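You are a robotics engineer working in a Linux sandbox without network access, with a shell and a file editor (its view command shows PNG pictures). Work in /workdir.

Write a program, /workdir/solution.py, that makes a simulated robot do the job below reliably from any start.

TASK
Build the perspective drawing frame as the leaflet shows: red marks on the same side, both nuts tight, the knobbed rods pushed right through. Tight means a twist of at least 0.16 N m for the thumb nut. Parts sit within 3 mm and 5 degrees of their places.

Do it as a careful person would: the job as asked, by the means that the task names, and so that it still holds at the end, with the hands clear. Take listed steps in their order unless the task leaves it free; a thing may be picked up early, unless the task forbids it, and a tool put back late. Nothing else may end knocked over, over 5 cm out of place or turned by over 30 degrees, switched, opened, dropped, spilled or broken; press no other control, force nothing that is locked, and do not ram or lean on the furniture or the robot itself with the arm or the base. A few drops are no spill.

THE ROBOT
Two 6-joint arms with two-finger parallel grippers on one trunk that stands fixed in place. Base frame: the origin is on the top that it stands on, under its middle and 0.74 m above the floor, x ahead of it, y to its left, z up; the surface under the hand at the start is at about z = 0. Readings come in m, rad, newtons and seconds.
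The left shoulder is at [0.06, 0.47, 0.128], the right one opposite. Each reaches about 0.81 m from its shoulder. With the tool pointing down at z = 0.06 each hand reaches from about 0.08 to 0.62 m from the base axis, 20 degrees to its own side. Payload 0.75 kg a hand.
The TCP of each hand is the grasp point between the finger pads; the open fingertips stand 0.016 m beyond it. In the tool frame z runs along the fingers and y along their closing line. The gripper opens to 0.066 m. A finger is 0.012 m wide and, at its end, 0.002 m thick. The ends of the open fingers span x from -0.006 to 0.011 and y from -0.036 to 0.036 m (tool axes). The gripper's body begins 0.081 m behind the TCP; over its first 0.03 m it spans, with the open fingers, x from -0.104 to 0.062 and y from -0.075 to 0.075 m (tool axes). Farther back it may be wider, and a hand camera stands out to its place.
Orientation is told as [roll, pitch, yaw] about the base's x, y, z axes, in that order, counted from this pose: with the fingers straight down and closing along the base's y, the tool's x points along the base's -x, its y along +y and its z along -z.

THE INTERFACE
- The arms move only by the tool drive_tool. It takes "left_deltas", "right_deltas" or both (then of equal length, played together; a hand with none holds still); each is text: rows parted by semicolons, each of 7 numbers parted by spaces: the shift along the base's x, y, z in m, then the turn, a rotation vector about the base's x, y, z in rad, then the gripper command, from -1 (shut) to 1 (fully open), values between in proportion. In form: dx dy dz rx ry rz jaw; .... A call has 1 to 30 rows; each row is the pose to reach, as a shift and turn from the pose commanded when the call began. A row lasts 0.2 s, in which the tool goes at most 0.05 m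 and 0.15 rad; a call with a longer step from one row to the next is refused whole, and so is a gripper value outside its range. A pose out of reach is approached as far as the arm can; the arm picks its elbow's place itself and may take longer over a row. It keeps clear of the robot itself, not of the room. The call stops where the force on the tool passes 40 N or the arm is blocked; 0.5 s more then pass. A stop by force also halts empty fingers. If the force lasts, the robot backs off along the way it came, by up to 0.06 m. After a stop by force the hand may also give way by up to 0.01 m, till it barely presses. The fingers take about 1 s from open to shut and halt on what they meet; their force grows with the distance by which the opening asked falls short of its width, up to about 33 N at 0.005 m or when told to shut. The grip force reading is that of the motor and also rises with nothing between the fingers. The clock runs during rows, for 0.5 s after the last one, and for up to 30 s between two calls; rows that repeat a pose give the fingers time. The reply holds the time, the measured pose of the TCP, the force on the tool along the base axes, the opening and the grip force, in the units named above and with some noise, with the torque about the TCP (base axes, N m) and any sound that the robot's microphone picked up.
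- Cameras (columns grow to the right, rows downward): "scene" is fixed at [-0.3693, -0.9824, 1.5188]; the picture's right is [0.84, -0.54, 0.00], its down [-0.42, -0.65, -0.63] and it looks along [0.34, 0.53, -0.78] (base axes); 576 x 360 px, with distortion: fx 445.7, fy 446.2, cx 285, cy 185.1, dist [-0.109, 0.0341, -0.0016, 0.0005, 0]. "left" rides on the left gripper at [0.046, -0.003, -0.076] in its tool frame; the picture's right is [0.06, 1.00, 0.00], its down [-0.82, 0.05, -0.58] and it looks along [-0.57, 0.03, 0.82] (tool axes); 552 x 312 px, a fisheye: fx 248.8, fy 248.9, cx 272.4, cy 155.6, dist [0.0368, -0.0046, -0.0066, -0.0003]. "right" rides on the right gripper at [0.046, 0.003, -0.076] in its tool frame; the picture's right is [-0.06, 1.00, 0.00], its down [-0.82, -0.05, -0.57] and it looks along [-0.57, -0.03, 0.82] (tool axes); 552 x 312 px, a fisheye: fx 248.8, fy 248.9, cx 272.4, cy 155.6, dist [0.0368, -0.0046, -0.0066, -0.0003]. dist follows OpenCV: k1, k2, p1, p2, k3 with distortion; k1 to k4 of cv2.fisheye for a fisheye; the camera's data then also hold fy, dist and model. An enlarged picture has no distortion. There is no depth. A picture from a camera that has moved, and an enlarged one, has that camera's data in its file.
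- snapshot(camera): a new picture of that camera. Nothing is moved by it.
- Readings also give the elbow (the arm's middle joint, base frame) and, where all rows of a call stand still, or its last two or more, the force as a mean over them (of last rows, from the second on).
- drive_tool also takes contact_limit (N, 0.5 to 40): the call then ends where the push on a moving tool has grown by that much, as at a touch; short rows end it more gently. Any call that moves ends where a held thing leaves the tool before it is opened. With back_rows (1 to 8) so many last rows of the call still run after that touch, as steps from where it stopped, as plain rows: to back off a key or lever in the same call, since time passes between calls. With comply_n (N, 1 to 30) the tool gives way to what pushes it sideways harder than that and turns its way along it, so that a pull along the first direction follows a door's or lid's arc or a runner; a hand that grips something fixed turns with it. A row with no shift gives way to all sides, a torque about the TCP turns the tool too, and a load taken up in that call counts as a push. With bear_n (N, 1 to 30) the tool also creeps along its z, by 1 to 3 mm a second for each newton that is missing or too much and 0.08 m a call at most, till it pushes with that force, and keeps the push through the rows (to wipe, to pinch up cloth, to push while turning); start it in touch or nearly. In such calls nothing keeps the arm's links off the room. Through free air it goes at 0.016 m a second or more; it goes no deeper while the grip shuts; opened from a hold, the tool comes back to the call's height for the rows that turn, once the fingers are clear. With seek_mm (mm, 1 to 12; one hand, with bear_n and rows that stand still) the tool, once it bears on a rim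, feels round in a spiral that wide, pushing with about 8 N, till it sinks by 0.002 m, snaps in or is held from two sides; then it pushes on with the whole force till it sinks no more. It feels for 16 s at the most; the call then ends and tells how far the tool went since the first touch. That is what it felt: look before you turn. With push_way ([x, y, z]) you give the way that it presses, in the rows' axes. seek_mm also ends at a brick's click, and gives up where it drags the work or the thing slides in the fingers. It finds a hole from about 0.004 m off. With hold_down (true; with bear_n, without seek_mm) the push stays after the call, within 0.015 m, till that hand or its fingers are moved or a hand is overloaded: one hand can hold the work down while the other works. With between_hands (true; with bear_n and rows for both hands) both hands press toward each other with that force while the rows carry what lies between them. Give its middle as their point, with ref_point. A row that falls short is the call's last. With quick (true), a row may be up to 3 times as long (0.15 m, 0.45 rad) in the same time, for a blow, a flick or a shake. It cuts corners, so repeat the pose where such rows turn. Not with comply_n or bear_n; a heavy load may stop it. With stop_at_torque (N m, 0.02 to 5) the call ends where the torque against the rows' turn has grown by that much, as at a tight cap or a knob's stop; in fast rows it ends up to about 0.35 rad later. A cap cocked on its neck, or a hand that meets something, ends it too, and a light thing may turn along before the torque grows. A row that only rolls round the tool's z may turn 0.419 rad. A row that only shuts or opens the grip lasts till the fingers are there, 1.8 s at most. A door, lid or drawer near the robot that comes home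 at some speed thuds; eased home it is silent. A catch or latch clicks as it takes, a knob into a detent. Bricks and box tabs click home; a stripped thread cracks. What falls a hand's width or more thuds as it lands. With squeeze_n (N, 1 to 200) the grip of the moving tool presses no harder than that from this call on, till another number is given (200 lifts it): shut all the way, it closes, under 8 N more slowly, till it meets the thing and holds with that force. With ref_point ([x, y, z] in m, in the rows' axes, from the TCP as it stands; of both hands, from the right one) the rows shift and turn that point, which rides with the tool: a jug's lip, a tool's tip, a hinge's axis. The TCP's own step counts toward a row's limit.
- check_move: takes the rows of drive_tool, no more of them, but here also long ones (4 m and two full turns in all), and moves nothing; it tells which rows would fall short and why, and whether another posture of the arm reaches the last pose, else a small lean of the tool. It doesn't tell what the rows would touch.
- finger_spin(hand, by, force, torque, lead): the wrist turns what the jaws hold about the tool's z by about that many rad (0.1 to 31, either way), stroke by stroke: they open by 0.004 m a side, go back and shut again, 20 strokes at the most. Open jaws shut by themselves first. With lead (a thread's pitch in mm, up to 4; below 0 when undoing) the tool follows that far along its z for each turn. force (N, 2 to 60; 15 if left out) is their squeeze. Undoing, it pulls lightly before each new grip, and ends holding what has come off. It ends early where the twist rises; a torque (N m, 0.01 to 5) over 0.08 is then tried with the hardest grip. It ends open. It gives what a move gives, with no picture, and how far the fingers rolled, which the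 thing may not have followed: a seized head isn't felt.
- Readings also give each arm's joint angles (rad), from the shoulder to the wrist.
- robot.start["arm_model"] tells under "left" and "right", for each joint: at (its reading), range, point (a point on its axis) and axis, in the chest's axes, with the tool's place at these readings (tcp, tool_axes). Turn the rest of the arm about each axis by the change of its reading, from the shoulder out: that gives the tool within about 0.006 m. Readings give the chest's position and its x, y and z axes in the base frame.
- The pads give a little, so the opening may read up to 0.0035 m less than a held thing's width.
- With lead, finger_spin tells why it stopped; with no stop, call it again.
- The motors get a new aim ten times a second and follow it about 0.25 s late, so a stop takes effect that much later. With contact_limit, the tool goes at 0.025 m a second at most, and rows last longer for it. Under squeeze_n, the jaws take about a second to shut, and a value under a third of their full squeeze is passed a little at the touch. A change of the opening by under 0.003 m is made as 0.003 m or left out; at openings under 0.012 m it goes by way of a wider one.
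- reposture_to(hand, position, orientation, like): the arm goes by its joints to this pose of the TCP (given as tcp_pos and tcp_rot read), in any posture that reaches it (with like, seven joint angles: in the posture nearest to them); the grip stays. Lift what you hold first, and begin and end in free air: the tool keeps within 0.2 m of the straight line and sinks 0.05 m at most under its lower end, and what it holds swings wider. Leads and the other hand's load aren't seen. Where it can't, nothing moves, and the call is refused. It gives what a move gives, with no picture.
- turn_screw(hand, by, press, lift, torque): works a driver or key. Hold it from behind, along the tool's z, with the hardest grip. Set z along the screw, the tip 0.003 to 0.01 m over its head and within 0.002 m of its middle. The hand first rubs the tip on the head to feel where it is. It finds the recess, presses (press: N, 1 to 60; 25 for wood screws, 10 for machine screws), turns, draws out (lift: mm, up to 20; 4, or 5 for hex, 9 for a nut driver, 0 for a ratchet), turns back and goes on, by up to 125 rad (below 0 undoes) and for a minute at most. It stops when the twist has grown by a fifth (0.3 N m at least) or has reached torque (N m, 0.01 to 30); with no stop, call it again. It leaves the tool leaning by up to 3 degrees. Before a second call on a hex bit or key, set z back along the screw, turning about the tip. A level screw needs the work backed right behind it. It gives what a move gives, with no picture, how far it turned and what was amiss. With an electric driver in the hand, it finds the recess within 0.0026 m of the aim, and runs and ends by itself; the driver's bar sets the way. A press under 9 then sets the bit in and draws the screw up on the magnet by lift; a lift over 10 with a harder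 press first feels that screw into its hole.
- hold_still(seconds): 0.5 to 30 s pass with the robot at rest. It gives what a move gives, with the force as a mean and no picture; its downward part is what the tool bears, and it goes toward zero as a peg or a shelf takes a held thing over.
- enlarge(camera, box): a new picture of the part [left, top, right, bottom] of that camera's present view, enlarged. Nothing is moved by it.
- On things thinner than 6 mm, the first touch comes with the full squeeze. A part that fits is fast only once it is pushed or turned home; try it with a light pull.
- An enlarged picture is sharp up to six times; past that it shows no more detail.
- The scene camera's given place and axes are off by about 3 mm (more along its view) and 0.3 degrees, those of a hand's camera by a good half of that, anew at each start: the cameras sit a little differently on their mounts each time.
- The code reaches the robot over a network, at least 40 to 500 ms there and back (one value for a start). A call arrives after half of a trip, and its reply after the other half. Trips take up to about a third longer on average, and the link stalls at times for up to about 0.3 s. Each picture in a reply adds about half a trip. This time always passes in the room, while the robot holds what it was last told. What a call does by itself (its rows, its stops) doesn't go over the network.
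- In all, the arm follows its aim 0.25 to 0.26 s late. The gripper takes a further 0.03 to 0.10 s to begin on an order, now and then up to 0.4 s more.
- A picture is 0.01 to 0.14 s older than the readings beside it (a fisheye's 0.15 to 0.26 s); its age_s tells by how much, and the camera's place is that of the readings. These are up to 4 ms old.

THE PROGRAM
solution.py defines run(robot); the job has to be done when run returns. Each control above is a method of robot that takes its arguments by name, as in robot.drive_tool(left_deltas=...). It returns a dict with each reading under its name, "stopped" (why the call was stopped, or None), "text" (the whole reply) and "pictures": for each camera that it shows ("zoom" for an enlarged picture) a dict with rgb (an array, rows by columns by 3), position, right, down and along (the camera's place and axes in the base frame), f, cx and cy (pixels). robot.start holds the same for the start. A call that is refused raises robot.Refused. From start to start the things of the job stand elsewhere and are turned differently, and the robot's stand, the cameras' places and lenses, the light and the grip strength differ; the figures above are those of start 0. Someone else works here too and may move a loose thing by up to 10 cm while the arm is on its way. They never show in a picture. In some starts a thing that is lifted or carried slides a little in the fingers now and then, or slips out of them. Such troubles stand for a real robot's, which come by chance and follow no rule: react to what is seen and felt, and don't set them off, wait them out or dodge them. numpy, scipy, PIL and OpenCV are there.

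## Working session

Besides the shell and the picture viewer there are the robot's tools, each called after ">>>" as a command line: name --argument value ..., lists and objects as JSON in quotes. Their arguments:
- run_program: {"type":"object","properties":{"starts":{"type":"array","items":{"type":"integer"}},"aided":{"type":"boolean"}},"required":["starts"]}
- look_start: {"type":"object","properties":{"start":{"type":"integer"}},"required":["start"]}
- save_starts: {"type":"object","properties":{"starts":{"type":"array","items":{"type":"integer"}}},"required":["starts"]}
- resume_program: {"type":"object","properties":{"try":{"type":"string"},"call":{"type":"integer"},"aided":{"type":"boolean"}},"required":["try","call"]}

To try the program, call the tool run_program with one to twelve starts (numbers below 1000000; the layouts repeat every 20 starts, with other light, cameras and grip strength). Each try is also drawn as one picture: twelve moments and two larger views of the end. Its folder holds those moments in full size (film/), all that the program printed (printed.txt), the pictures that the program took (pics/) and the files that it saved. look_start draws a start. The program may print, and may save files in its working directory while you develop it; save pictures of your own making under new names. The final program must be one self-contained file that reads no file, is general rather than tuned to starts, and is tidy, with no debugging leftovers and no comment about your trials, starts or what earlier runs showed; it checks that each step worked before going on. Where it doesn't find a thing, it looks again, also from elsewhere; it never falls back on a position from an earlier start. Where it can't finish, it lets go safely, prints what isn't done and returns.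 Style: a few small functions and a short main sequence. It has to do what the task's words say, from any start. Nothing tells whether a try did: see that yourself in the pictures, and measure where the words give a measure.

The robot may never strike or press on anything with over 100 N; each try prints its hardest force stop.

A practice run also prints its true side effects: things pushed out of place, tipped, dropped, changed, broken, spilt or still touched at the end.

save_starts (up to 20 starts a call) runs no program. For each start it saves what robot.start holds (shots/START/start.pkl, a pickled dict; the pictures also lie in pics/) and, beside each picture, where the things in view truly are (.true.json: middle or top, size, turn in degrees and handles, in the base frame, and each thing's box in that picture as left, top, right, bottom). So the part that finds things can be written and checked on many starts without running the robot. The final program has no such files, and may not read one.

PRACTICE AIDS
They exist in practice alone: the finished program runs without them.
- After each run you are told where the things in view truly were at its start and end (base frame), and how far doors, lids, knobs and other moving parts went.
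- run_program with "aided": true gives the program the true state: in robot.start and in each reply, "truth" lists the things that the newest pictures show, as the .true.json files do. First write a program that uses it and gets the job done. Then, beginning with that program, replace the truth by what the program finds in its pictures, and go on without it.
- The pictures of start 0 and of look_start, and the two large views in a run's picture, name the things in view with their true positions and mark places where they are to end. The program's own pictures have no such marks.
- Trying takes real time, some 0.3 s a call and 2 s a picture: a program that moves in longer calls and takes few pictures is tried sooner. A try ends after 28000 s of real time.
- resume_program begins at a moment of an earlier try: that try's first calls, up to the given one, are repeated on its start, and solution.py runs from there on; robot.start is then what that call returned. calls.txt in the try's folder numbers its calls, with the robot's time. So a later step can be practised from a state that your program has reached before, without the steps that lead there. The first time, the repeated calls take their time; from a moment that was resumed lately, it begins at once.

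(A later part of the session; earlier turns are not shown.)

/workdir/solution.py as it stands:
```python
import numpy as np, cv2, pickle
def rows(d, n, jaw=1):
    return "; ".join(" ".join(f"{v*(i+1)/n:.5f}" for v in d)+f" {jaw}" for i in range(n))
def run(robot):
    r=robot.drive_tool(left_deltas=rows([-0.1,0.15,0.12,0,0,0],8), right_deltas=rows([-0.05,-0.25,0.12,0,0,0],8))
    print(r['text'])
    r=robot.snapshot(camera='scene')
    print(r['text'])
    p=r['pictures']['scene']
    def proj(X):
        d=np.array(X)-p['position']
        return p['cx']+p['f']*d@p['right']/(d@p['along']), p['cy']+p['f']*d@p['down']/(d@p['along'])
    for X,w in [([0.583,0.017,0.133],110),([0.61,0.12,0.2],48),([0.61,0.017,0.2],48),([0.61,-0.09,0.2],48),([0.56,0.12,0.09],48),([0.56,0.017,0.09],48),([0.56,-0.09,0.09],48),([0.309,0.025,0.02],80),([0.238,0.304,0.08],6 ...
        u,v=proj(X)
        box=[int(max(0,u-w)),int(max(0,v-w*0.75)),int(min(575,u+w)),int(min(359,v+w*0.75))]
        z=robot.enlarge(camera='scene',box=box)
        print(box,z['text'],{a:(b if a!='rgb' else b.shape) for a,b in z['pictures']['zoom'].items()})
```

View /workdir/runs/002_start1/film.png

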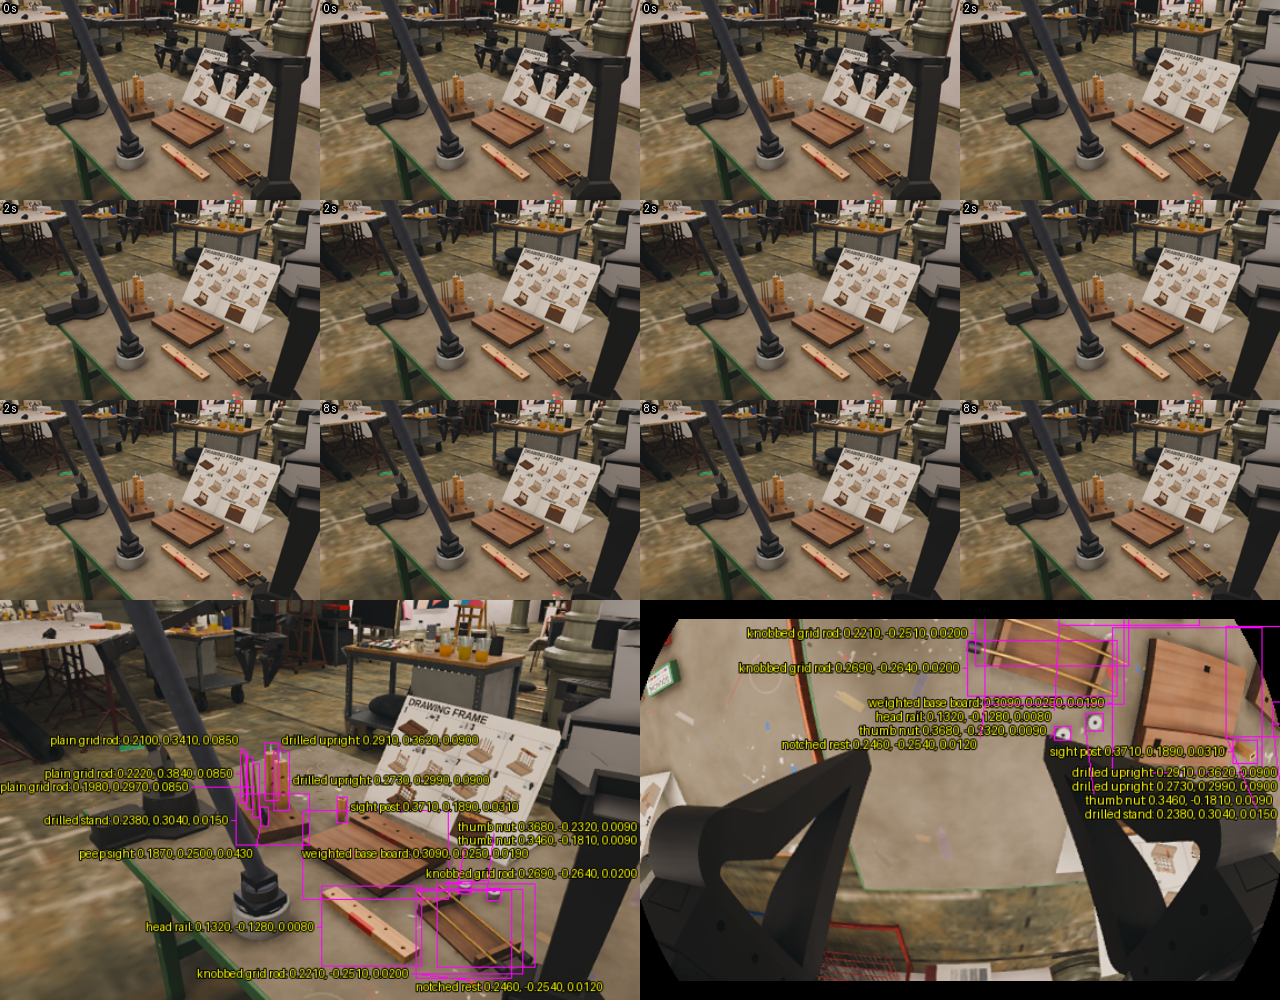

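```bash
cd /workdir; cat > dev/mont.py <<'E'
import sys,cv2,numpy as np,os
def mont(files,out,cols=3,scale=1.0):
    ims=[cv2.imread(f) for f in files]
    h=max(i.shape[0] for i in ims); w=max(i.shape[1] for i in ims)
    L=[]
    for f,i in zip(files,ims):
        c=np.zeros((h,w,3),np.uint8); c[:i.shape[0],:i.shape[1]]=i
        c=cv2.resize(c,None,fx=scale,fy=scale,interpolation=cv2.INTER_CUBIC if scale>1 else cv2.INTER_AREA)
        cv2.putText(c,os.path.basename(f)[:-4],(4,14),0,0.5,(0,255,255),1); L.append(c)
    while len(L)%cols: L.append(np.zeros_like(L[0]))
    cv2.imwrite(out,np.vstack([np.hstack(L[i:i+cols]) for i in range(0,len(L),cols)]))
if __name__=='__main__':
    mont(sys.argv[4:],sys.argv[1],int(sys.argv[2]),float(sys.argv[3]))
E
python3 dev/mont.py v/a.png 3 1.15 runs/002_start1/pics/00[4-9]_zoom.png;  python3 dev/mont.py v/b.png 3 1.15 runs/002_start1/pics/01[0-5]_zoom.png
```

```text
(no output)
```

View /workdir/v/a.png

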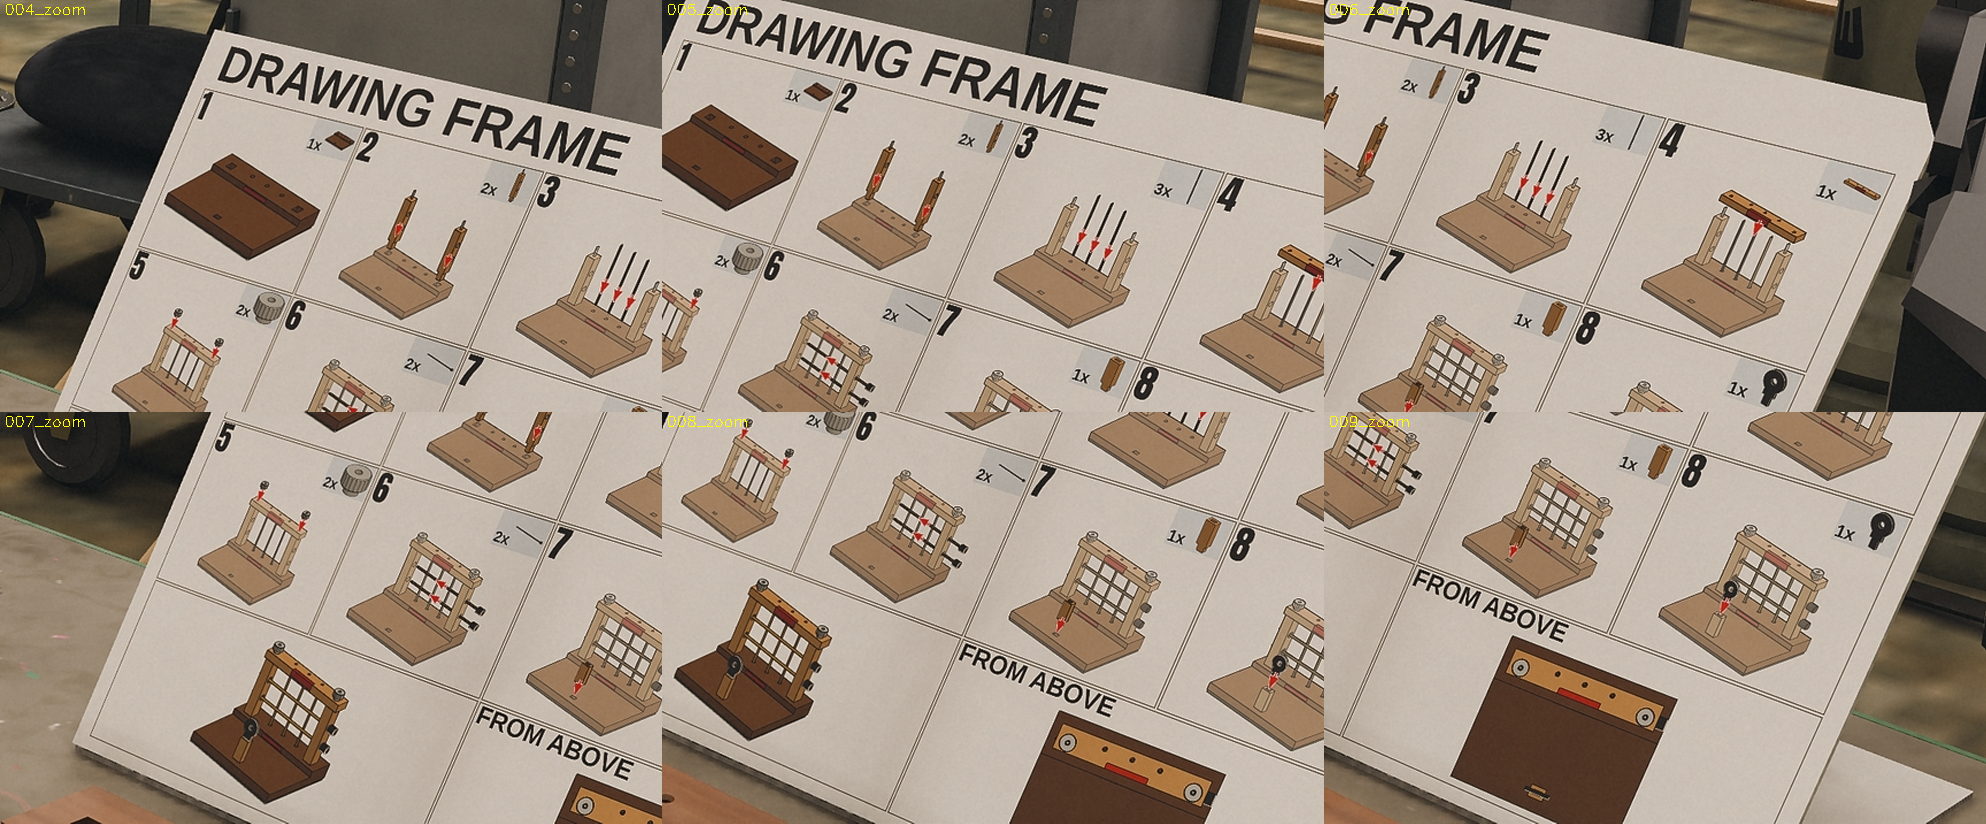

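View /workdir/v/b.png

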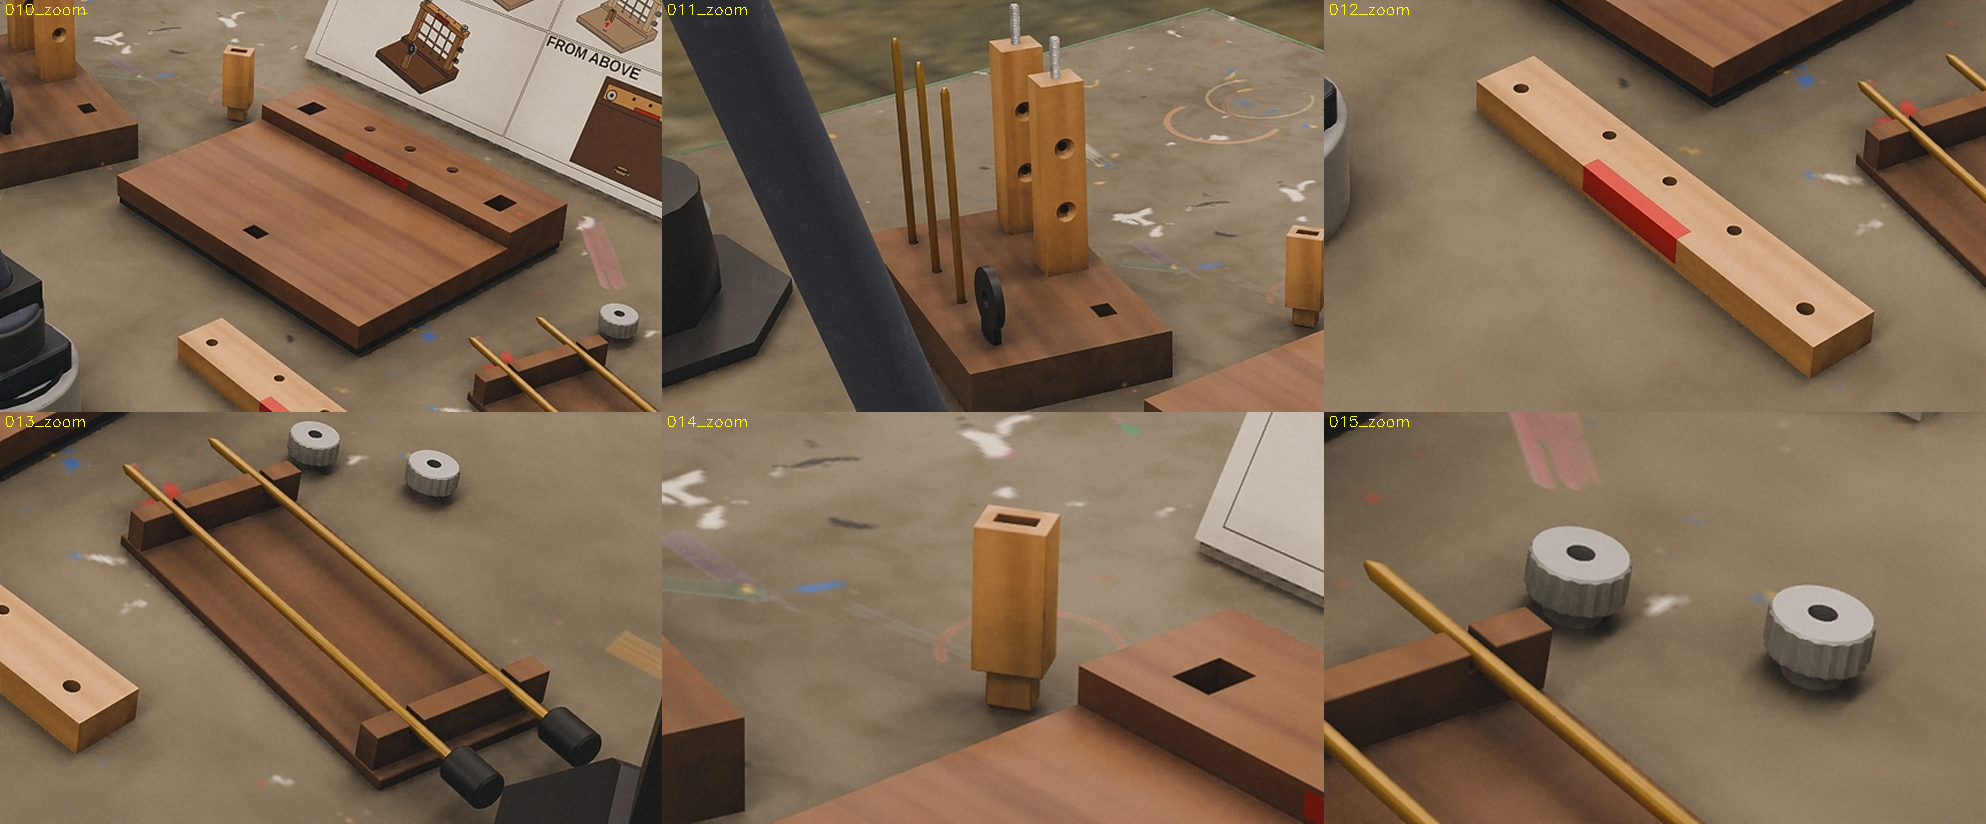

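```bash
cd /workdir; pip list 2>/dev/null | head -40; which gcc g++ cc; python3 - <<'E'
import json,pickle,numpy as np,collections
S=collections.defaultdict(set)
for s in range(20):
    t=json.load(open(f'shots/{s}/pics/000_scene.true.json'))
    d=pickle.load(open(f'shots/{s}/start.pkl','rb'))
    for x in t['things']:
        S[x['name']].add((tuple(x['size']),x['tilt'],tuple(x['foot_top_z'])))
        if x['name']=='sight post' and x['tilt']>3: print(s,x)
    print(s,len(t['things']),[(k,p['rgb'].shape,p['f'],list(p['dist'])[:2]) for k,p in d['pictures'].items() if k!='right'], d['arm_model']['right']['point'][1],d['chest position'])
for k,v in S.items(): print(k,v)
E
```

```text
0 16 [('scene', (360, 576, 3), 445.7, [np.float64(-0.109), np.float64(0.0341)]), ('left', (312, 552, 3), 248.8, [np.float64(0.0368), np.float64(-0.0046)])] [0.06, -0.47, 0.0] [0.0001, -0.0002, 0.1279]
1 16 [('scene', (360, 576, 3), 445.7, [np.float64(-0.109), np.float64(0.0341)]), ('left', (312, 552, 3), 248.8, [np.float64(0.0368), np.float64(-0.0046)])] [0.06, -0.47, 0.0] [0.0, 0.0, 0.128]
2 16 [('scene', (360, 576, 3), 445.7, [np.float64(-0.109), np.float64(0.0341)]), ('left', (312, 552, 3), 248.8, [np.float64(0.0368), np.float64(-0.0046)])] [0.06, -0.47, 0.0] [-0.0002, -0.0001, 0.128]
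3 16 [('scene', (360, 576, 3), 445.7, [np.float64(-0.109), np.float64(0.0341)]), ('left', (312, 552, 3), 248.8, [np.float64(0.0368), np.float64(-0.0046)])] [0.06, -0.47, 0.0] [0.0, 0.0001, 0.1279]
4 16 [('scene', (360, 576, 3), 417.2, [np.float64(-0.109), np.float64(0.0341)]), ('left', (312, 552, 3), 248.8, [np.float64(0.0368), np.float64(-0.0046)])] [0.06, -0.47, 0.0] [0.0001, 0.0001, 0.1281]
5 16 [('scene', (360, 576, 3), 445.7, [np.float64(-0.109), np.float64(0.0341)]), ('left', (312, 552, 3), 248.8, [np.float64(0.0368), np.float64(-0.0046)])] [0.06, -0.47, 0.0] [0.0001, 0.0, 0.128]
6 16 [('scene', (360, 576, 3), 395.3, [np.float64(-0.109), np.float64(0.0341)]), ('left', (312, 552, 3), 248.8, [np.float64(0.0368), np.float64(-0.0046)])] [0.06, -0.47, 0.0] [0.0, 0.0, 0.128]
7 16 [('scene', (360, 576, 3), 445.7, [np.float64(-0.109), np.float64(0.0341)]), ('left', (312, 552, 3), 248.8, [np.float64(0.0368), np.float64(-0.0046)])] [0.06, -0.47, 0.0] [0.0001, -0.0001, 0.1281]
8 16 [('scene', (360, 576, 3), 445.7, [np.float64(-0.109), np.float64(0.0341)]), ('left', (312, 552, 3), 248.8, [np.float64(0.0368), np.float64(-0.0046)])] [0.06, -0.47, 0.0] [0.0, 0.0001, 0.1279]
9 16 [('scene', (360, 576, 3), 445.7, [np.float64(-0.109), np.float64(0.0341)]), ('left', (312, 552, 3), 248.8, [np.float64(0.0368), np.float64(-0.0046)])] [0.06, -0.47, 0.0] [-0.0002, -0.0001, 0.128]
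10 16 [('scene', (360, 576, 3), 370.8, [np.float64(-0.109), np.float64(0.0341)]), ('left', (312, 552, 3), 248.8, [np.float64(0.0368), np.float64(-0.0046)])] [0.06, -0.47, 0.0] [0.0, 0.0001, 0.128]
11 16 [('scene', (360, 576, 3), 445.1, [np.float64(-0.109), np.float64(0.0341)]), ('left', (312, 552, 3), 248.8, [np.float64(0.0368), np.float64(-0.0046)])] [0.06, -0.47, 0.0] [-0.0002, 0.0001, 0.1279]
12 16 [('scene', (360, 576, 3), 445.7, [np.float64(-0.109), np.float64(0.0341)]), ('left', (312, 552, 3), 248.8, [np.float64(0.0368), np.float64(-0.0046)])] [0.06, -0.47, 0.0] [-0.0001, -0.0, 0.1281]
13 16 [('scene', (360, 576, 3), 445.7, [np.float64(-0.109), np.float64(0.0341)]), ('left', (312, 552, 3), 248.8, [np.float64(0.0368), np.float64(-0.0046)])] [0.06, -0.47, 0.0] [0.0, -0.0001, 0.1281]
14 16 [('scene', (360, 576, 3), 445.7, [np.float64(-0.109), np.float64(0.0341)]), ('left', (312, 552, 3), 248.8, [np.float64(0.0368), np.float64(-0.0046)])] [0.06, -0.47, 0.0] [-0.0001, 0.0001, 0.1281]
15 {'name': 'sight post', 'centre': [0.349, 0.417, 0.008], 'size': [0.022, 0.016, 0.061], 'yaw': -29.0, 'tilt': 90, 'foot_top_z': [0.0, 0.016]}
15 16 [('scene', (360, 576, 3), 445.7, [np.float64(-0.109), np.float64(0.0341)]), ('left', (312, 552, 3), 248.8, [np.float64(0.0368), np.float64(-0.0046)])] [0.06, -0.47, 0.0] [0.0001, 0.0002, 0.128]
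16 16 [('scene', (360, 576, 3), 445.7, [np.float64(-0.109), np.float64(0.0341)]), ('left', (312, 552, 3), 248.8, [np.float64(0.0368), np.float64(-0.0046)])] [0.06, -0.47, 0.0] [0.0, -0.0002, 0.1281]
17 16 [('scene', (360, 576, 3), 442.9, [np.float64(-0.109), np.float64(0.0341)]), ('left', (312, 552, 3), 248.8, [np.float64(0.0368), np.float64(-0.0046)])] [0.06, -0.47, 0.0] [-0.0001, -0.0001, 0.1279]
18 16 [('scene', (360, 576, 3), 445.7, [np.float64(-0.109), np.float64(0.0341)]), ('left', (312, 552, 3), 248.8, [np.float64(0.0368), np.float64(-0.0046)])] [0.06, -0.47, 0.0] [0.0001, -0.0, 0.1281]
19 {'name': 'sight post', 'centre': [0.36, 0.414, 0.011], 'size': [0.022, 0.016, 0.061], 'yaw': 66.0, 'tilt': 90, 'foot_top_z': [0.0, 0.022], 'box': [180, 288, 202, 305]}
19 16 [('scene', (360, 576, 3), 445.7, [np.float64(-0.109), np.float64(0.0341)]), ('left', (312, 552, 3), 248.8, [np.float64(0.0368), np.float64(-0.0046)])] [0.06, -0.47, 0.0] [-0.0002, 0.0, 0.1279]
weighted base board {((0.24, 0.2, 0.037), 0, (0.0, 0.037))}
drilled upright {((0.022, 0.026, 0.168), 0, (0.006, 0.175))}
plain grid rod {((0.005, 0.005, 0.158), 4, (0.006, 0.164)), ((0.005, 0.005, 0.158), 2, (0.006, 0.164))}
sight post {((0.022, 0.016, 0.061), 0, (0.0, 0.061)), ((0.022, 0.016, 0.061), 90, (0.0, 0.016)), ((0.022, 0.016, 0.061), 90, (0.0, 0.022))}
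peep sight {((0.036, 0.005, 0.058), 0, (0.014, 0.072))}
knobbed grid rod {((0.015, 0.015, 0.23), 90, (0.013, 0.028))}
head rail {((0.216, 0.034, 0.016), 0, (0.0, 0.016))}
thumb nut {((0.024, 0.024, 0.017), 0, (0.0, 0.017))}
drilled stand {((0.2, 0.12, 0.03), 0, (0.0, 0.03))}
notched rest {((0.17, 0.09, 0.023), 0, (0.0, 0.023))}
leaflet {((0.42, 0.193, 0.265), 0, (0.0, 0.265))}which: no gcc in (/usr/local/sbin:/usr/local/bin:/usr/sbin:/usr/bin:/sbin:/bin)
which: no g++ in (/usr/local/sbin:/usr/local/bin:/usr/sbin:/usr/bin:/sbin:/bin)
which: no cc in (/usr/local/sbin:/usr/local/bin:/usr/sbin:/usr/bin:/sbin:/bin)
```

>>> look_start --start 13

```text
time: 0.0
left_tcp_pos: [0.3432, 0.2384, 0.2196]
left_tcp_rot: [0.014, 0.016, -0.005]
left_force: [0.1, 0.1, 0.1]
left_torque: [0.04, 0.03, 0.0]
left_opening: 0.066
left_grasp_force: 0.0
left_joint angles: [0.684, 0.035, 0.0, 1.557, 0.0, 1.571, 0.681]
left_elbow: [0.1139, 0.426, 0.4258]
right_tcp_pos: [0.2766, -0.0789, 0.2526]
right_tcp_rot: [-0.017, 0.01, 0.009]
right_force: [0.0, -0.2, -0.4]
right_torque: [0.03, -0.04, -0.03]
right_opening: 0.066
right_grasp_force: 0.1
right_joint angles: [1.065, 0.346, 0.0, 1.016, 0.002, 1.801, 1.054]
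right_elbow: [0.1361, -0.332, 0.39]
chest position: [0.0, -0.0001, 0.1281]
chest axes: [[1.0, -0.0002, 0.0], [0.0002, 1.0, 0.0], [0.0, 0.0, 1.0]]
pictures: runs/003_start13/pics/000_scene.png, runs/003_start13/pics/000_right.png, runs/003_start13/pics/000_left.png
```

View /workdir/runs/003_start13/pics/000_scene.png

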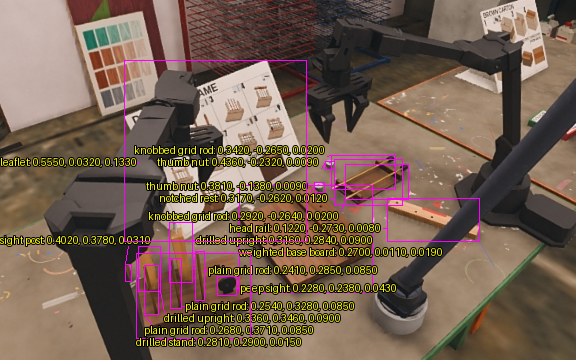

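```bash
cd /workdir; python3 - <<'E'
import json,pkgutil
print([m.name for m in pkgutil.iter_modules() if 'site-packages' in str(m.module_finder) or 'dist-packages' in str(m.module_finder)])
for s in range(20):
    t=json.load(open(f'shots/{s}/pics/000_scene.true.json'))
    print(s,[x['tilt'] for x in t['things'] if x['name']=='plain grid rod'],end='; ')
E
python3 --version
```

```text
['OpenGL', 'PIL', 'absl', 'etils', 'fsspec', 'glfw', 'importlib_resources', 'mujoco', 'numpy', 'scipy', 'typing_extensions', 'zipp']
0 [2, 2, 2]; 1 [2, 2, 2]; 2 [2, 2, 2]; 3 [2, 2, 2]; 4 [2, 2, 2]; 5 [2, 2, 2]; 6 [2, 2, 2]; 7 [2, 2, 2]; 8 [2, 2, 2]; 9 [2, 2, 2]; 10 [4, 2, 2]; 11 [2, 2, 2]; 12 [2, 2, 2]; 13 [2, 2, 2]; 14 [2, 2, 2]; 15 [2, 2, 2]; 16 [2, 2, 2]; 17 [2, 2, 2]; 18 [2, 2, 2]; 19 [2, 2, 2]; Python 3.13.15
```

```bash
cd /workdir; cat > dev/lib0.py <<'E'
import numpy as np, cv2, pickle, math, time
from scipy.spatial.transform import Rotation as Rot
R0=np.diag([-1.,1,-1])
def rot(v): return Rot.from_rotvec(v).as_matrix()
def rvec(R): return Rot.from_matrix(R).as_rotvec()
def Rz(a): return rot([0,0,a])
def Ry(a): return rot([0,a,0])
def Rx(a): return rot([a,0,0])
def pose(R,p):
    T=np.eye(4); T[:3,:3]=R; T[:3,3]=p; return T
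def read_pose(r,h): return pose(Rot.from_euler('xyz',r[h+'_tcp_rot']).as_matrix()@R0,r[h+'_tcp_pos'])
class Log:
    def __init__(s,robot):
        s.robot=robot; s.log=[]; s.last=robot.start; s.add('start',{},robot.start)
    def add(s,name,kw,r):
        d={k:v for k,v in r.items() if k!='pictures'}
        d['pictures']={c:{k:v for k,v in p.items() if k!='rgb'} for c,p in r.get('pictures',{}).items()}
        s.log.append((name,kw,d))
        if 'left_tcp_pos' in r: s.last=r
    def __getattr__(s,name):
        f=getattr(s.robot,name)
        def g(**kw):
            r=f(**kw); s.add(name,kw,r); return r
        return g
    def save(s): pickle.dump(s.log,open('log.pkl','wb'))
def text(rows): return "; ".join(" ".join(f"{v:.5f}" for v in r) for r in rows)
def go(L,h,T,jaw=1,step=0.035,hold=1,**kw):
    A=read_pose(L.last,h); d=T[:3,3]-A[:3,3]; w=rvec(T[:3,:3]@A[:3,:3].T)
    n=int(max(np.linalg.norm(d)/step,np.linalg.norm(w)/0.12))+1
    n=min(n,30-hold)
    rows=[[*(d*min(1,(i+1)/n)),*(w*min(1,(i+1)/n)),jaw] for i in range(n+hold)]
    r=L.drive_tool(**{h+'_deltas':text(rows)},**kw)
    B=read_pose(r,h)
    print(len(L.log)-1,h,'go err mm',np.round((B[:3,3]-T[:3,3])*1e3,1),'deg',np.round(np.degrees(rvec(B[:3,:3]@T[:3,:3].T)),1),'F',r[h+'_force'],r['stopped'])
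    return r
def tool(p,yaw=0,tilt=0):
    return pose(Rz(yaw)@Ry(-tilt)@R0,p)
def view(X,dist,yaw,tilt):
    R=Rz(yaw)@Ry(-tilt)@R0
    d=R@np.array([-0.26,0,0.966])
    return pose(R,np.array(X)-d*dist-R@np.array([0.046,0,-0.076]))
E
cat dev/lib0.py > solution.py; cat >> solution.py <<'E'
def run(robot):
    L=Log(robot)
    def shots(h,boxes=([136,0,416,158],)):
        L.snapshot(camera=h)
        for b in boxes: L.enlarge(camera=h,box=b)
    def nudge(h,d,n=1,hold=0):
        A=read_pose(L.last,h)
        rows=[[*(np.array(d)*min(1,(i+1)/n)),1] for i in range(n+hold)]
        r=L.drive_tool(**{h+'_deltas':text(rows)})
        B=read_pose(r,h)
        print(len(L.log)-1,'nudge',d,n,hold,'->',np.round((B[:3,3]-A[:3,3])*1e3,1),np.round(np.degrees(rvec(B[:3,:3]@A[:3,:3].T)),2),r[h+'_force'],r[h+'_joint angles'],r['time'])
    try:
        go(L,'left',tool([0.25,0.3,0.28],-0.7))
        h='right'
        for X,dist,yaw,tilt in [([0.309,0.025,0.03],0.33,0.9,0.15),([0.309,0.025,0.03],0.30,1.57,0.3),([0.309,0.0,0.03],0.28,0.0,0.0),([0.37,-0.04,0.03],0.18,0.9,0.0)]:
            go(L,h,view(X,dist,yaw,tilt)); shots(h)
        go(L,h,view([0.309,0.0,0.03],0.26,0.9,0.0)); shots(h)
        for ax in range(3):
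            for s in (1,-1):
                for k in range(4):
                    d=[0]*6; d[ax]=s*0.001; nudge(h,d)
                shots(h)
        for ax in range(3):
            for s in (1,-1):
                d=[0]*6; d[ax]=s*0.008; nudge(h,d)
        for ax in range(3,6):
            for s in (1,-1):
                for k in range(2):
                    d=[0]*6; d[ax]=s*0.02; nudge(h,d)
                shots(h)
        print(L.hold_still(seconds=3)['text'])
        for X,dist,yaw,tilt in [([0.357,-0.2,0.01],0.15,0.7,0.0),([0.246,-0.254,0.02],0.24,-0.28,0.0),([0.16,-0.128,0.02],0.24,1.5,0.0)]:
            go(L,h,view(X,dist,yaw,tilt)); shots(h)
        go(L,h,tool([0.25,-0.3,0.28],0.7))
        h='left'
        go(L,h,view([0.238,0.304,0.1],0.3,-0.28,0.0)); shots(h)
        go(L,h,view([0.28,0.33,0.12],0.25,-0.9,0.2)); shots(h)
        go(L,h,view([0.371,0.189,0.05],0.28,-0.9,0.2)); shots(h,([210,60,340,135],))
    finally:
        L.save()
E
```

```text
(no output)
```

>>> run_program --starts '[1]' --aided true

```text
start 1: the program ran to its end; ended at 93 s after 102 calls; force stops 0; side effects: none; picture: runs/004_start1/film.png
truly, at the start (base frame, m): weighted base board middle [0.309, 0.025, 0.019], turned -92.0 degrees; drilled upright middle [0.291, 0.362, 0.09], turned -106.0 degrees; drilled upright middle [0.273, 0.299, 0.09], turned -106.0 degrees; plain grid rod middle [0.222, 0.384, 0.085], turned -106.0 degrees; plain grid rod middle [0.21, 0.341, 0.085], turned -106.0 degrees; plain grid rod middle [0.198, 0.297, 0.085], turned -106.0 degrees; sight post middle [0.371, 0.189, 0.031], turned 121.0 degrees; peep sight middle [0.187, 0.25, 0.043], turned -106.0 degrees; knobbed grid rod middle [0.221, -0.251, 0.02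], turned 164.0 degrees; knobbed grid rod middle [0.269, -0.264, 0.02], turned 164.0 degrees; head rail middle [0.132, -0.128, 0.008], turned -95.0 degrees; thumb nut middle [0.346, -0.181, 0.009], turned 34.0 degrees; thumb nut middle [0.368, -0.232, 0.009], turned -156.0 degrees; notched rest middle [0.246, -0.254, 0.012], turned -106.0 degrees; drilled stand middle [0.238, 0.304, 0.015], turned -106.0 degrees; leaflet middle [0.583, 0.017, 0.133], turned -90.0 degrees
truly, at the end (base frame, m): weighted base board middle [0.309, 0.025, 0.019], turned -92.0 degrees; drilled upright middle [0.291, 0.362, 0.09], turned -106.0 degrees; drilled upright middle [0.273, 0.299, 0.09], turned -106.0 degrees; plain grid rod middle [0.222, 0.384, 0.085], turned -106.0 degrees; plain grid rod middle [0.21, 0.341, 0.085], turned -106.0 degrees; plain grid rod middle [0.198, 0.297, 0.085], turned -106.0 degrees; sight post middle [0.371, 0.189, 0.031], turned 121.0 degrees; peep sight middle [0.187, 0.25, 0.043], turned -106.0 degrees; knobbed grid rod middle [0.221, -0.251, 0.02], turned 164.0 degrees; knobbed grid rod middle [0.269, -0.264, 0.02], turned 164.0 degrees; head rail middle [0.132, -0.128, 0.008], turned -95.0 degrees; thumb nut middle [0.346, -0.181, 0.009], turned 34.0 degrees; thumb nut middle [0.368, -0.232, 0.009], turned -156.0 degrees; drilled stand middle [0.238, 0.304, 0.015], turned -106.0 degrees; notched rest middle [0.246, -0.254, 0.012], turned -106.0 degrees; leaflet middle [0.583, 0.017, 0.133], turned -90.0 degrees
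7, 0.187] 56.0
67 nudge [0, 0, 0, 0, 0.02, 0] 1 0 -> [-1.9  1.3 -0.3] [-0.26  0.87  0.17] [-4.8, -8.2, -4.3] [1.087, 0.609, 0.0, 0.74, 0.007, 1.81, 0.185] 57.8
68 nudge [0, 0, 0, 0, 0.02, 0] 1 0 -> [-0.8  1.  -0.3] [ 0.29  1.01 -0.02] [-4.1, -8.3, -3.8] [1.082, 0.618, 0.0, 0.726, 0.026, 1.819, 0.185] 58.8
71 nudge [0, 0, 0, 0, -0.02, 0] 1 0 -> [ 3.1  1.1 -1.8] [-0.03 -0.78 -0.22] [1.5, 3.2, 0.7] [1.082, 0.621, 0.0, 0.724, 0.014, 1.808, 0.185] 60.5
72 nudge [0, 0, 0, 0, -0.02, 0] 1 0 -> [ 1.8  0.1 -3.9] [-0.52 -0.83  0.07] [4.8, 7.4, 3.1] [1.087, 0.623, 0.0, 0.737, -0.003, 1.798, 0.187] 61.5
75 nudge [0, 0, 0, 0, 0, 0.02] 1 0 -> [ 0.   0.1 -2.2] [-0.09  0.07  0.86] [4.1, 8.6, 3.9] [1.087, 0.621, 0.0, 0.745, -0.003, 1.791, 0.171] 63.2
76 nudge [0, 0, 0, 0, 0, 0.02] 1 0 -> [-0.1  0.   0.1] [ 0.05 -0.03  1.03] [2.9, 5.3, 1.6] [1.087, 0.621, 0.0, 0.747, -0.003, 1.791, 0.154] 64.2
79 nudge [0, 0, 0, 0, 0, -0.02] 1 0 -> [-0.2  0.   0.2] [ 0.05 -0.03 -0.52] [3.0, 5.1, 1.5] [1.087, 0.621, 0.0, 0.747, -0.003, 1.791, 0.162] 65.9
80 nudge [0, 0, 0, 0, 0, -0.02] 1 0 -> [ 0.   0.1 -0.2] [ 0.   -0.   -0.97] [5.6, 8.8, 2.7] [1.087, 0.621, 0.0, 0.747, -0.003, 1.789, 0.18] 66.8
time: 71.3
left_tcp_pos: [0.2508, 0.2994, 0.2828]
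left_tcp_rot: [-0.012, -0.002, -0.695]
left_force: [0.4, -1.0, -0.1]
left_mean force: [0.2, -0.33, 0.12]
left_torque: [0.02, 0.0, 0.03]
left_opening: 0.0659
left_grasp_force: 0.1
left_joint angles: [0.719, -0.328, 0.0, 1.726, 0.012, 1.742, 0.026]
left_elbow: [0.0301, 0.496, 0.431]
right_tcp_pos: [0.2991, -0.0157, 0.1984]
right_tcp_rot: [-0.007, 0.014, 0.906]
right_force: [3.1, 7.6, 2.8]
right_mean force: [4.46, 7.58, 2.56]
right_torque: [-0.09, 0.04, 0.07]
right_opening: 0.0659
right_grasp_force: 0.1
right_joint angles: [1.087, 0.62, 0.0, 0.749, -0.003, 1.789, 0.18]
right_elbow: [0.163, -0.2729, 0.3379]
chest position: [0.0, 0.0, 0.128]
chest axes: [[1.0, 0.0, 0.0], [0.0, 1.0, 0.0], [0.0, 0.0, 1.0]]
84 right go err mm [-3.6 -1.3  5.8] deg [ 0.1 -0.1 -0.3] F [4.5, 4.5, -0.3] None
87 right go err mm [2.6 0.7 6. ] deg [-1.  -1.5  0.1] F [3.1, 3.1, 0.8] None
90 right go err mm [-1.6 -4.3 -1.1] deg [-0.8  1.  -0.4] F [-0.6, -4.8, -0.7] None
93 right go err mm [-1.4  4.3 -2.9] deg [-0.7  0.5  1. ] F [-0.8, 0.6, -2.9] None
94 left go err mm [ 0.8  0.1 -2.6] deg [ 0.8  0.2 -0.3] F [0.5, 0.5, -2.3] None
97 left go err mm [-0.9 -0.2  5. ] deg [-1.2  0.5 -0.1] F [1.2, -1.6, 2.1] None
100 left go err mm [-2.5  3.8 -4.9] deg [0.7 0.4 0.1] F [-2.1, 3.1, -2.7] None
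```

```bash
cd /workdir; ls runs/004*/; cat runs/004*/printed.txt | cut -c1-200
```

```text
calls.txt
film
film.png
log.pkl
pics
printed.txt
solution.py
1 left go err mm [ 2.6 -1.6  3.5] deg [-0.7  0.4  0.7] F [4.1, -1.7, 1.9] None
2 right go err mm [ 0.2 -1.9 -1. ] deg [ 0.   0.8 -0.1] F [-3.1, -7.1, -3.2] None
5 right go err mm [ 0.5  3.9 -5. ] deg [-0.5  1.2  0. ] F [4.6, 6.4, 2.9] None
8 right go err mm [ 1.4 -2.8  5.6] deg [-2.2 -1.1  0.7] F [-3.9, -7.5, -3.1] None
11 right go err mm [-3.2  0.3 -1.4] deg [ 0.6  1.5 -0.4] F [2.0, 4.3, 1.7] None
14 right go err mm [  1.4  -0.1 -12.1] deg [-1.5  0.5  0.4] F [-0.8, -1.2, -3.0] None
17 nudge [0.001, 0, 0, 0, 0, 0] 1 0 -> [0.1 0.8 5. ] [ 0.57 -0.3  -0.  ] [-2.3, -3.7, -3.0] [1.091, 0.614, 0.0, 0.761, -0.003, 1.785, 0.182] 19.4
18 nudge [0.001, 0, 0, 0, 0, 0] 1 0 -> [0.4 0.1 0.6] [ 0.03  0.13 -0.  ] [-0.8, -3.1, -2.4] [1.091, 0.613, 0.0, 0.757, -0.003, 1.787, 0.182] 20.3
19 nudge [0.001, 0, 0, 0, 0, 0] 1 0 -> [0.2 0.2 2.3] [ 0.27 -0.21  0.  ] [-3.0, -5.3, -3.5] [1.091, 0.613, 0.0, 0.75, -0.003, 1.789, 0.182] 21.3
20 nudge [0.001, 0, 0, 0, 0, 0] 1 0 -> [0.  0.1 1.6] [ 0.05 -0.04 -0.  ] [-3.4, -6.5, -3.9] [1.089, 0.613, 0.0, 0.747, -0.003, 1.792, 0.182] 22.2
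23 nudge [-0.001, 0, 0, 0, 0, 0] 1 0 -> [0.4 0.3 0.3] [ 0.18 -0.14 -0.  ] [0.8, 2.2, 0.2] [1.089, 0.613, 0.0, 0.745, -0.003, 1.791, 0.182] 23.8
24 nudge [-0.001, 0, 0, 0, 0, 0] 1 0 -> [0.1 0.2 0. ] [ 0.07  0.09 -0.  ] [1.4, 3.7, 2.1] [1.089, 0.613, 0.0, 0.744, -0.003, 1.791, 0.182] 24.8
25 nudge [-0.001, 0, 0, 0, 0, 0] 1 0 -> [ 0.1  0.1 -0.5] [0. 0. 0.] [3.2, 6.9, 2.8] [1.089, 0.613, 0.0, 0.747, -0.003, 1.789, 0.182] 25.7
26 nudge [-0.001, 0, 0, 0, 0, 0] 1 0 -> [-0.1  0.  -0.1] [-0.07 -0.09  0.  ] [3.0, 6.5, 2.4] [1.089, 0.613, 0.0, 0.747, -0.003, 1.789, 0.182] 26.7
29 nudge [0, 0.001, 0, 0, 0, 0] 1 0 -> [ 0.1  0.2 -0.3] [ 0.08  0.01 -0.11] [3.1, 6.5, 2.3] [1.089, 0.613, 0.0, 0.749, -0.003, 1.785, 0.183] 28.3
30 nudge [0, 0.001, 0, 0, 0, 0] 1 0 -> [-0.2 -1.   0.3] [-0.26  0.13  0.  ] [-4.0, -6.7, -3.8] [1.089, 0.613, 0.0, 0.747, -0.003, 1.791, 0.183] 29.3
31 nudge [0, 0.001, 0, 0, 0, 0] 1 0 -> [0.  0.1 0.1] [ 0.09 -0.07  0.  ] [-1.7, -6.1, -2.0] [1.089, 0.613, 0.0, 0.747, -0.003, 1.791, 0.185] 30.2
32 nudge [0, 0.001, 0, 0, 0, 0] 1 0 -> [0.3 1.  3.3] [ 0.26 -0.13 -0.11] [-4.6, -9.5, -4.6] [1.089, 0.614, 0.0, 0.733, -0.003, 1.798, 0.185] 31.2
35 nudge [0, -0.001, 0, 0, 0, 0] 1 0 -> [-0.1  0.2  0.1] [ 0.09 -0.07 -0.  ] [0.4, -1.2, 1.3] [1.091, 0.614, 0.0, 0.731, -0.003, 1.798, 0.187] 32.8
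36 nudge [0, -0.001, 0, 0, 0, 0] 1 0 -> [ 0.   0.1 -0.1] [0. 0. 0.] [-0.1, -0.1, 0.7] [1.091, 0.616, 0.0, 0.731, -0.003, 1.798, 0.187] 33.8
37 nudge [0, -0.001, 0, 0, 0, 0] 1 0 -> [ 0.1  0.3 -1.9] [-0.09  0.07  0.  ] [2.4, 5.0, 3.3] [1.091, 0.616, 0.0, 0.737, -0.003, 1.792, 0.187] 34.7
38 nudge [0, -0.001, 0, 0, 0, 0] 1 0 -> [-0.3 -0.3 -3.3] [-0.3   0.09  0.06] [4.1, 7.4, 2.8] [1.091, 0.616, 0.0, 0.747, -0.003, 1.787, 0.187] 35.7
41 nudge [0, 0, 0.001, 0, 0, 0] 1 0 -> [-0.2 -0.5  0.1] [-0.09  0.07 -0.  ] [0.9, 1.4, -0.3] [1.091, 0.614, 0.0, 0.749, -0.003, 1.789, 0.187] 37.4
42 nudge [0, 0, 0.001, 0, 0, 0] 1 0 -> [-0.5 -0.7  0.3] [-0.17  0.06 -0.06] [0.0, -0.1, -0.7] [1.091, 0.614, 0.0, 0.749, -0.003, 1.792, 0.187] 38.4
43 nudge [0, 0, 0.001, 0, 0, 0] 1 0 -> [0.  0.  0.1] [0. 0. 0.] [0.3, 0.5, -1.9] [1.091, 0.614, 0.0, 0.749, -0.003, 1.792, 0.187] 39.4
44 nudge [0, 0, 0.001, 0, 0, 0] 1 0 -> [-0.3 -0.5  0.2] [-0.09  0.07 -0.  ] [0.0, -0.3, -0.8] [1.091, 0.614, 0.0, 0.749, -0.003, 1.796, 0.187] 40.3
47 nudge [0, 0, -0.001, 0, 0, 0] 1 0 -> [-0.1 -0.4  0.5] [-0.09  0.07  0.  ] [-1.0, -3.3, -2.6] [1.091, 0.614, 0.0, 0.747, -0.003, 1.798, 0.187] 41.9
48 nudge [0, 0, -0.001, 0, 0, 0] 1 0 -> [0.2 0.4 0.2] [ 0.09 -0.07 -0.  ] [-0.1, 0.3, -1.1] [1.091, 0.614, 0.0, 0.747, -0.003, 1.796, 0.187] 42.9
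49 nudge [0, 0, -0.001, 0, 0, 0] 1 0 -> [ 0.6  1.2 -0.2] [ 0.39 -0.16 -0.  ] [4.2, 6.8, 2.9] [1.091, 0.614, 0.0, 0.747, -0.003, 1.791, 0.187] 43.9
50 nudge [0, 0, -0.001, 0, 0, 0] 1 0 -> [ 0.2  0.2 -0.5] [0. 0. 0.] [4.0, 7.5, 3.9] [1.091, 0.614, 0.0, 0.749, -0.003, 1.787, 0.187] 44.9
53 nudge [0.008, 0, 0, 0, 0, 0] 1 0 -> [ 4.  -1.8  4.7] [ 0.39 -0.16 -0.  ] [-5.1, -8.7, -4.8] [1.082, 0.614, 0.0, 0.731, -0.003, 1.798, 0.178] 46.5
54 nudge [-0.008, 0, 0, 0, 0, 0] 1 0 -> [-1.8  0.5 -6.1] [-0.57  0.3   0.  ] [4.4, 8.0, 2.7] [1.086, 0.616, 0.0, 0.749, -0.003, 1.787, 0.182] 47.4
55 nudge [0, 0.008, 0, 0, 0, 0] 1 0 -> [-1.8  5.5  5.9] [ 0.4  -0.32 -0.  ] [-4.2, -8.7, -2.8] [1.094, 0.639, 0.0, 0.691, -0.003, 1.815, 0.188] 48.6
56 nudge [0, -0.008, 0, 0, 0, 0] 1 0 -> [-1.6 -2.5 -8.9] [-0.61  0.34  0.  ] [4.7, 9.6, 4.1] [1.094, 0.625, 0.0, 0.745, -0.003, 1.789, 0.19] 49.6
57 nudge [0, 0, 0.008, 0, 0, 0] 1 0 -> [-1.4 -2.7 10.5] [0. 0. 0.] [-2.2, -4.3, -3.9] [1.094, 0.62, 0.0, 0.717, -0.003, 1.82, 0.19] 50.5
58 nudge [0, 0, -0.008, 0, 0, 0] 1 0 -> [ 1.2  2.3 -8.6] [ 0.04 -0.04 -0.  ] [4.2, 8.8, 3.6] [1.094, 0.621, 0.0, 0.744, -0.003, 1.791, 0.19] 51.5
59 nudge [0, 0, 0, 0.02, 0, 0] 1 0 -> [-0.9  0.5 -1.6] [0.61 0.03 0.11] [5.0, 9.6, 2.6] [1.094, 0.609, 0.0, 0.77, 0.002, 1.768, 0.19] 52.5
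60 nudge [0, 0, 0, 0.02, 0, 0] 1 0 -> [ 0.5 -0.4  0.2] [ 1.42  0.05 -0.11] [4.9, 9.7, 2.9] [1.087, 0.585, 0.0, 0.813, 0.014, 1.728, 0.187] 53.4
63 nudge [0, 0, 0, -0.02, 0, 0] 1 0 -> [ 0.  -3.9  5. ] [-0.77 -0.05 -0.  ] [-2.6, -5.6, -2.4] [1.087, 0.583, 0.0, 0.799, 0.007, 1.754, 0.187] 55.1
64 nudge [0, 0, 0, -0.02, 0, 0] 1 0 -> [ 1.4 -1.8  4.1] [-0.79 -0.25 -0.17] [-4.3, -8.2, -3.0] [1.087, 0.593, 0.0, 0.764, -0.005, 1.787, 0.187] 56.0
67 nudge [0, 0, 0, 0, 0.02, 0] 1 0 -> [-1.9  1.3 -0.3] [-0.26  0.87  0.17] [-4.8, -8.2, -4.3] [1.087, 0.609, 0.0, 0.74, 0.007, 1.81, 0.185] 57.8
68 nudge [0, 0, 0, 0, 0.02, 0] 1 0 -> [-0.8  1.  -0.3] [ 0.29  1.01 -0.02] [-4.1, -8.3, -3.8] [1.082, 0.618, 0.0, 0.726, 0.026, 1.819, 0.185] 58.8
71 nudge [0, 0, 0, 0, -0.02, 0] 1 0 -> [ 3.1  1.1 -1.8] [-0.03 -0.78 -0.22] [1.5, 3.2, 0.7] [1.082, 0.621, 0.0, 0.724, 0.014, 1.808, 0.185] 60.5
72 nudge [0, 0, 0, 0, -0.02, 0] 1 0 -> [ 1.8  0.1 -3.9] [-0.52 -0.83  0.07] [4.8, 7.4, 3.1] [1.087, 0.623, 0.0, 0.737, -0.003, 1.798, 0.187] 61.5
75 nudge [0, 0, 0, 0, 0, 0.02] 1 0 -> [ 0.   0.1 -2.2] [-0.09  0.07  0.86] [4.1, 8.6, 3.9] [1.087, 0.621, 0.0, 0.745, -0.003, 1.791, 0.171] 63.2
76 nudge [0, 0, 0, 0, 0, 0.02] 1 0 -> [-0.1  0.   0.1] [ 0.05 -0.03  1.03] [2.9, 5.3, 1.6] [1.087, 0.621, 0.0, 0.747, -0.003, 1.791, 0.154] 64.2
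79 nudge [0, 0, 0, 0, 0, -0.02] 1 0 -> [-0.2  0.   0.2] [ 0.05 -0.03 -0.52] [3.0, 5.1, 1.5] [1.087, 0.621, 0.0, 0.747, -0.003, 1.791, 0.162] 65.9
80 nudge [0, 0, 0, 0, 0, -0.02] 1 0 -> [ 0.   0.1 -0.2] [ 0.   -0.   -0.97] [5.6, 8.8, 2.7] [1.087, 0.621, 0.0, 0.747, -0.003, 1.789, 0.18] 66.8
time: 71.3
left_tcp_pos: [0.2508, 0.2994, 0.2828]
left_tcp_rot: [-0.012, -0.002, -0.695]
left_force: [0.4, -1.0, -0.1]
left_mean force: [0.2, -0.33, 0.12]
left_torque: [0.02, 0.0, 0.03]
left_opening: 0.0659
left_grasp_force: 0.1
left_joint angles: [0.719, -0.328, 0.0, 1.726, 0.012, 1.742, 0.026]
left_elbow: [0.0301, 0.496, 0.431]
right_tcp_pos: [0.2991, -0.0157, 0.1984]
right_tcp_rot: [-0.007, 0.014, 0.906]
right_force: [3.1, 7.6, 2.8]
right_mean force: [4.46, 7.58, 2.56]
right_torque: [-0.09, 0.04, 0.07]
right_opening: 0.0659
right_grasp_force: 0.1
right_joint angles: [1.087, 0.62, 0.0, 0.749, -0.003, 1.789, 0.18]
right_elbow: [0.163, -0.2729, 0.3379]
chest position: [0.0, 0.0, 0.128]
chest axes: [[1.0, 0.0, 0.0], [0.0, 1.0, 0.0], [0.0, 0.0, 1.0]]
84 right go err mm [-3.6 -1.3  5.8] deg [ 0.1 -0.1 -0.3] F [4.5, 4.5, -0.3] None
87 right go err mm [2.6 0.7 6. ] deg [-1.  -1.5  0.1] F [3.1, 3.1, 0.8] None
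90 right go err mm [-1.6 -4.3 -1.1] deg [-0.8  1.  -0.4] F [-0.6, -4.8, -0.7] None
93 right go err mm [-1.4  4.3 -2.9] deg [-0.7  0.5  1. ] F [-0.8, 0.6, -2.9] None
94 left go err mm [ 0.8  0.1 -2.6] deg [ 0.8  0.2 -0.3] F [0.5, 0.5, -2.3] None
97 left go err mm [-0.9 -0.2  5. ] deg [-1.2  0.5 -0.1] F [1.2, -1.6, 2.1] None
100 left go err mm [-2.5  3.8 -4.9] deg [0.7 0.4 0.1] F [-2.1, 3.1, -2.7] None
```

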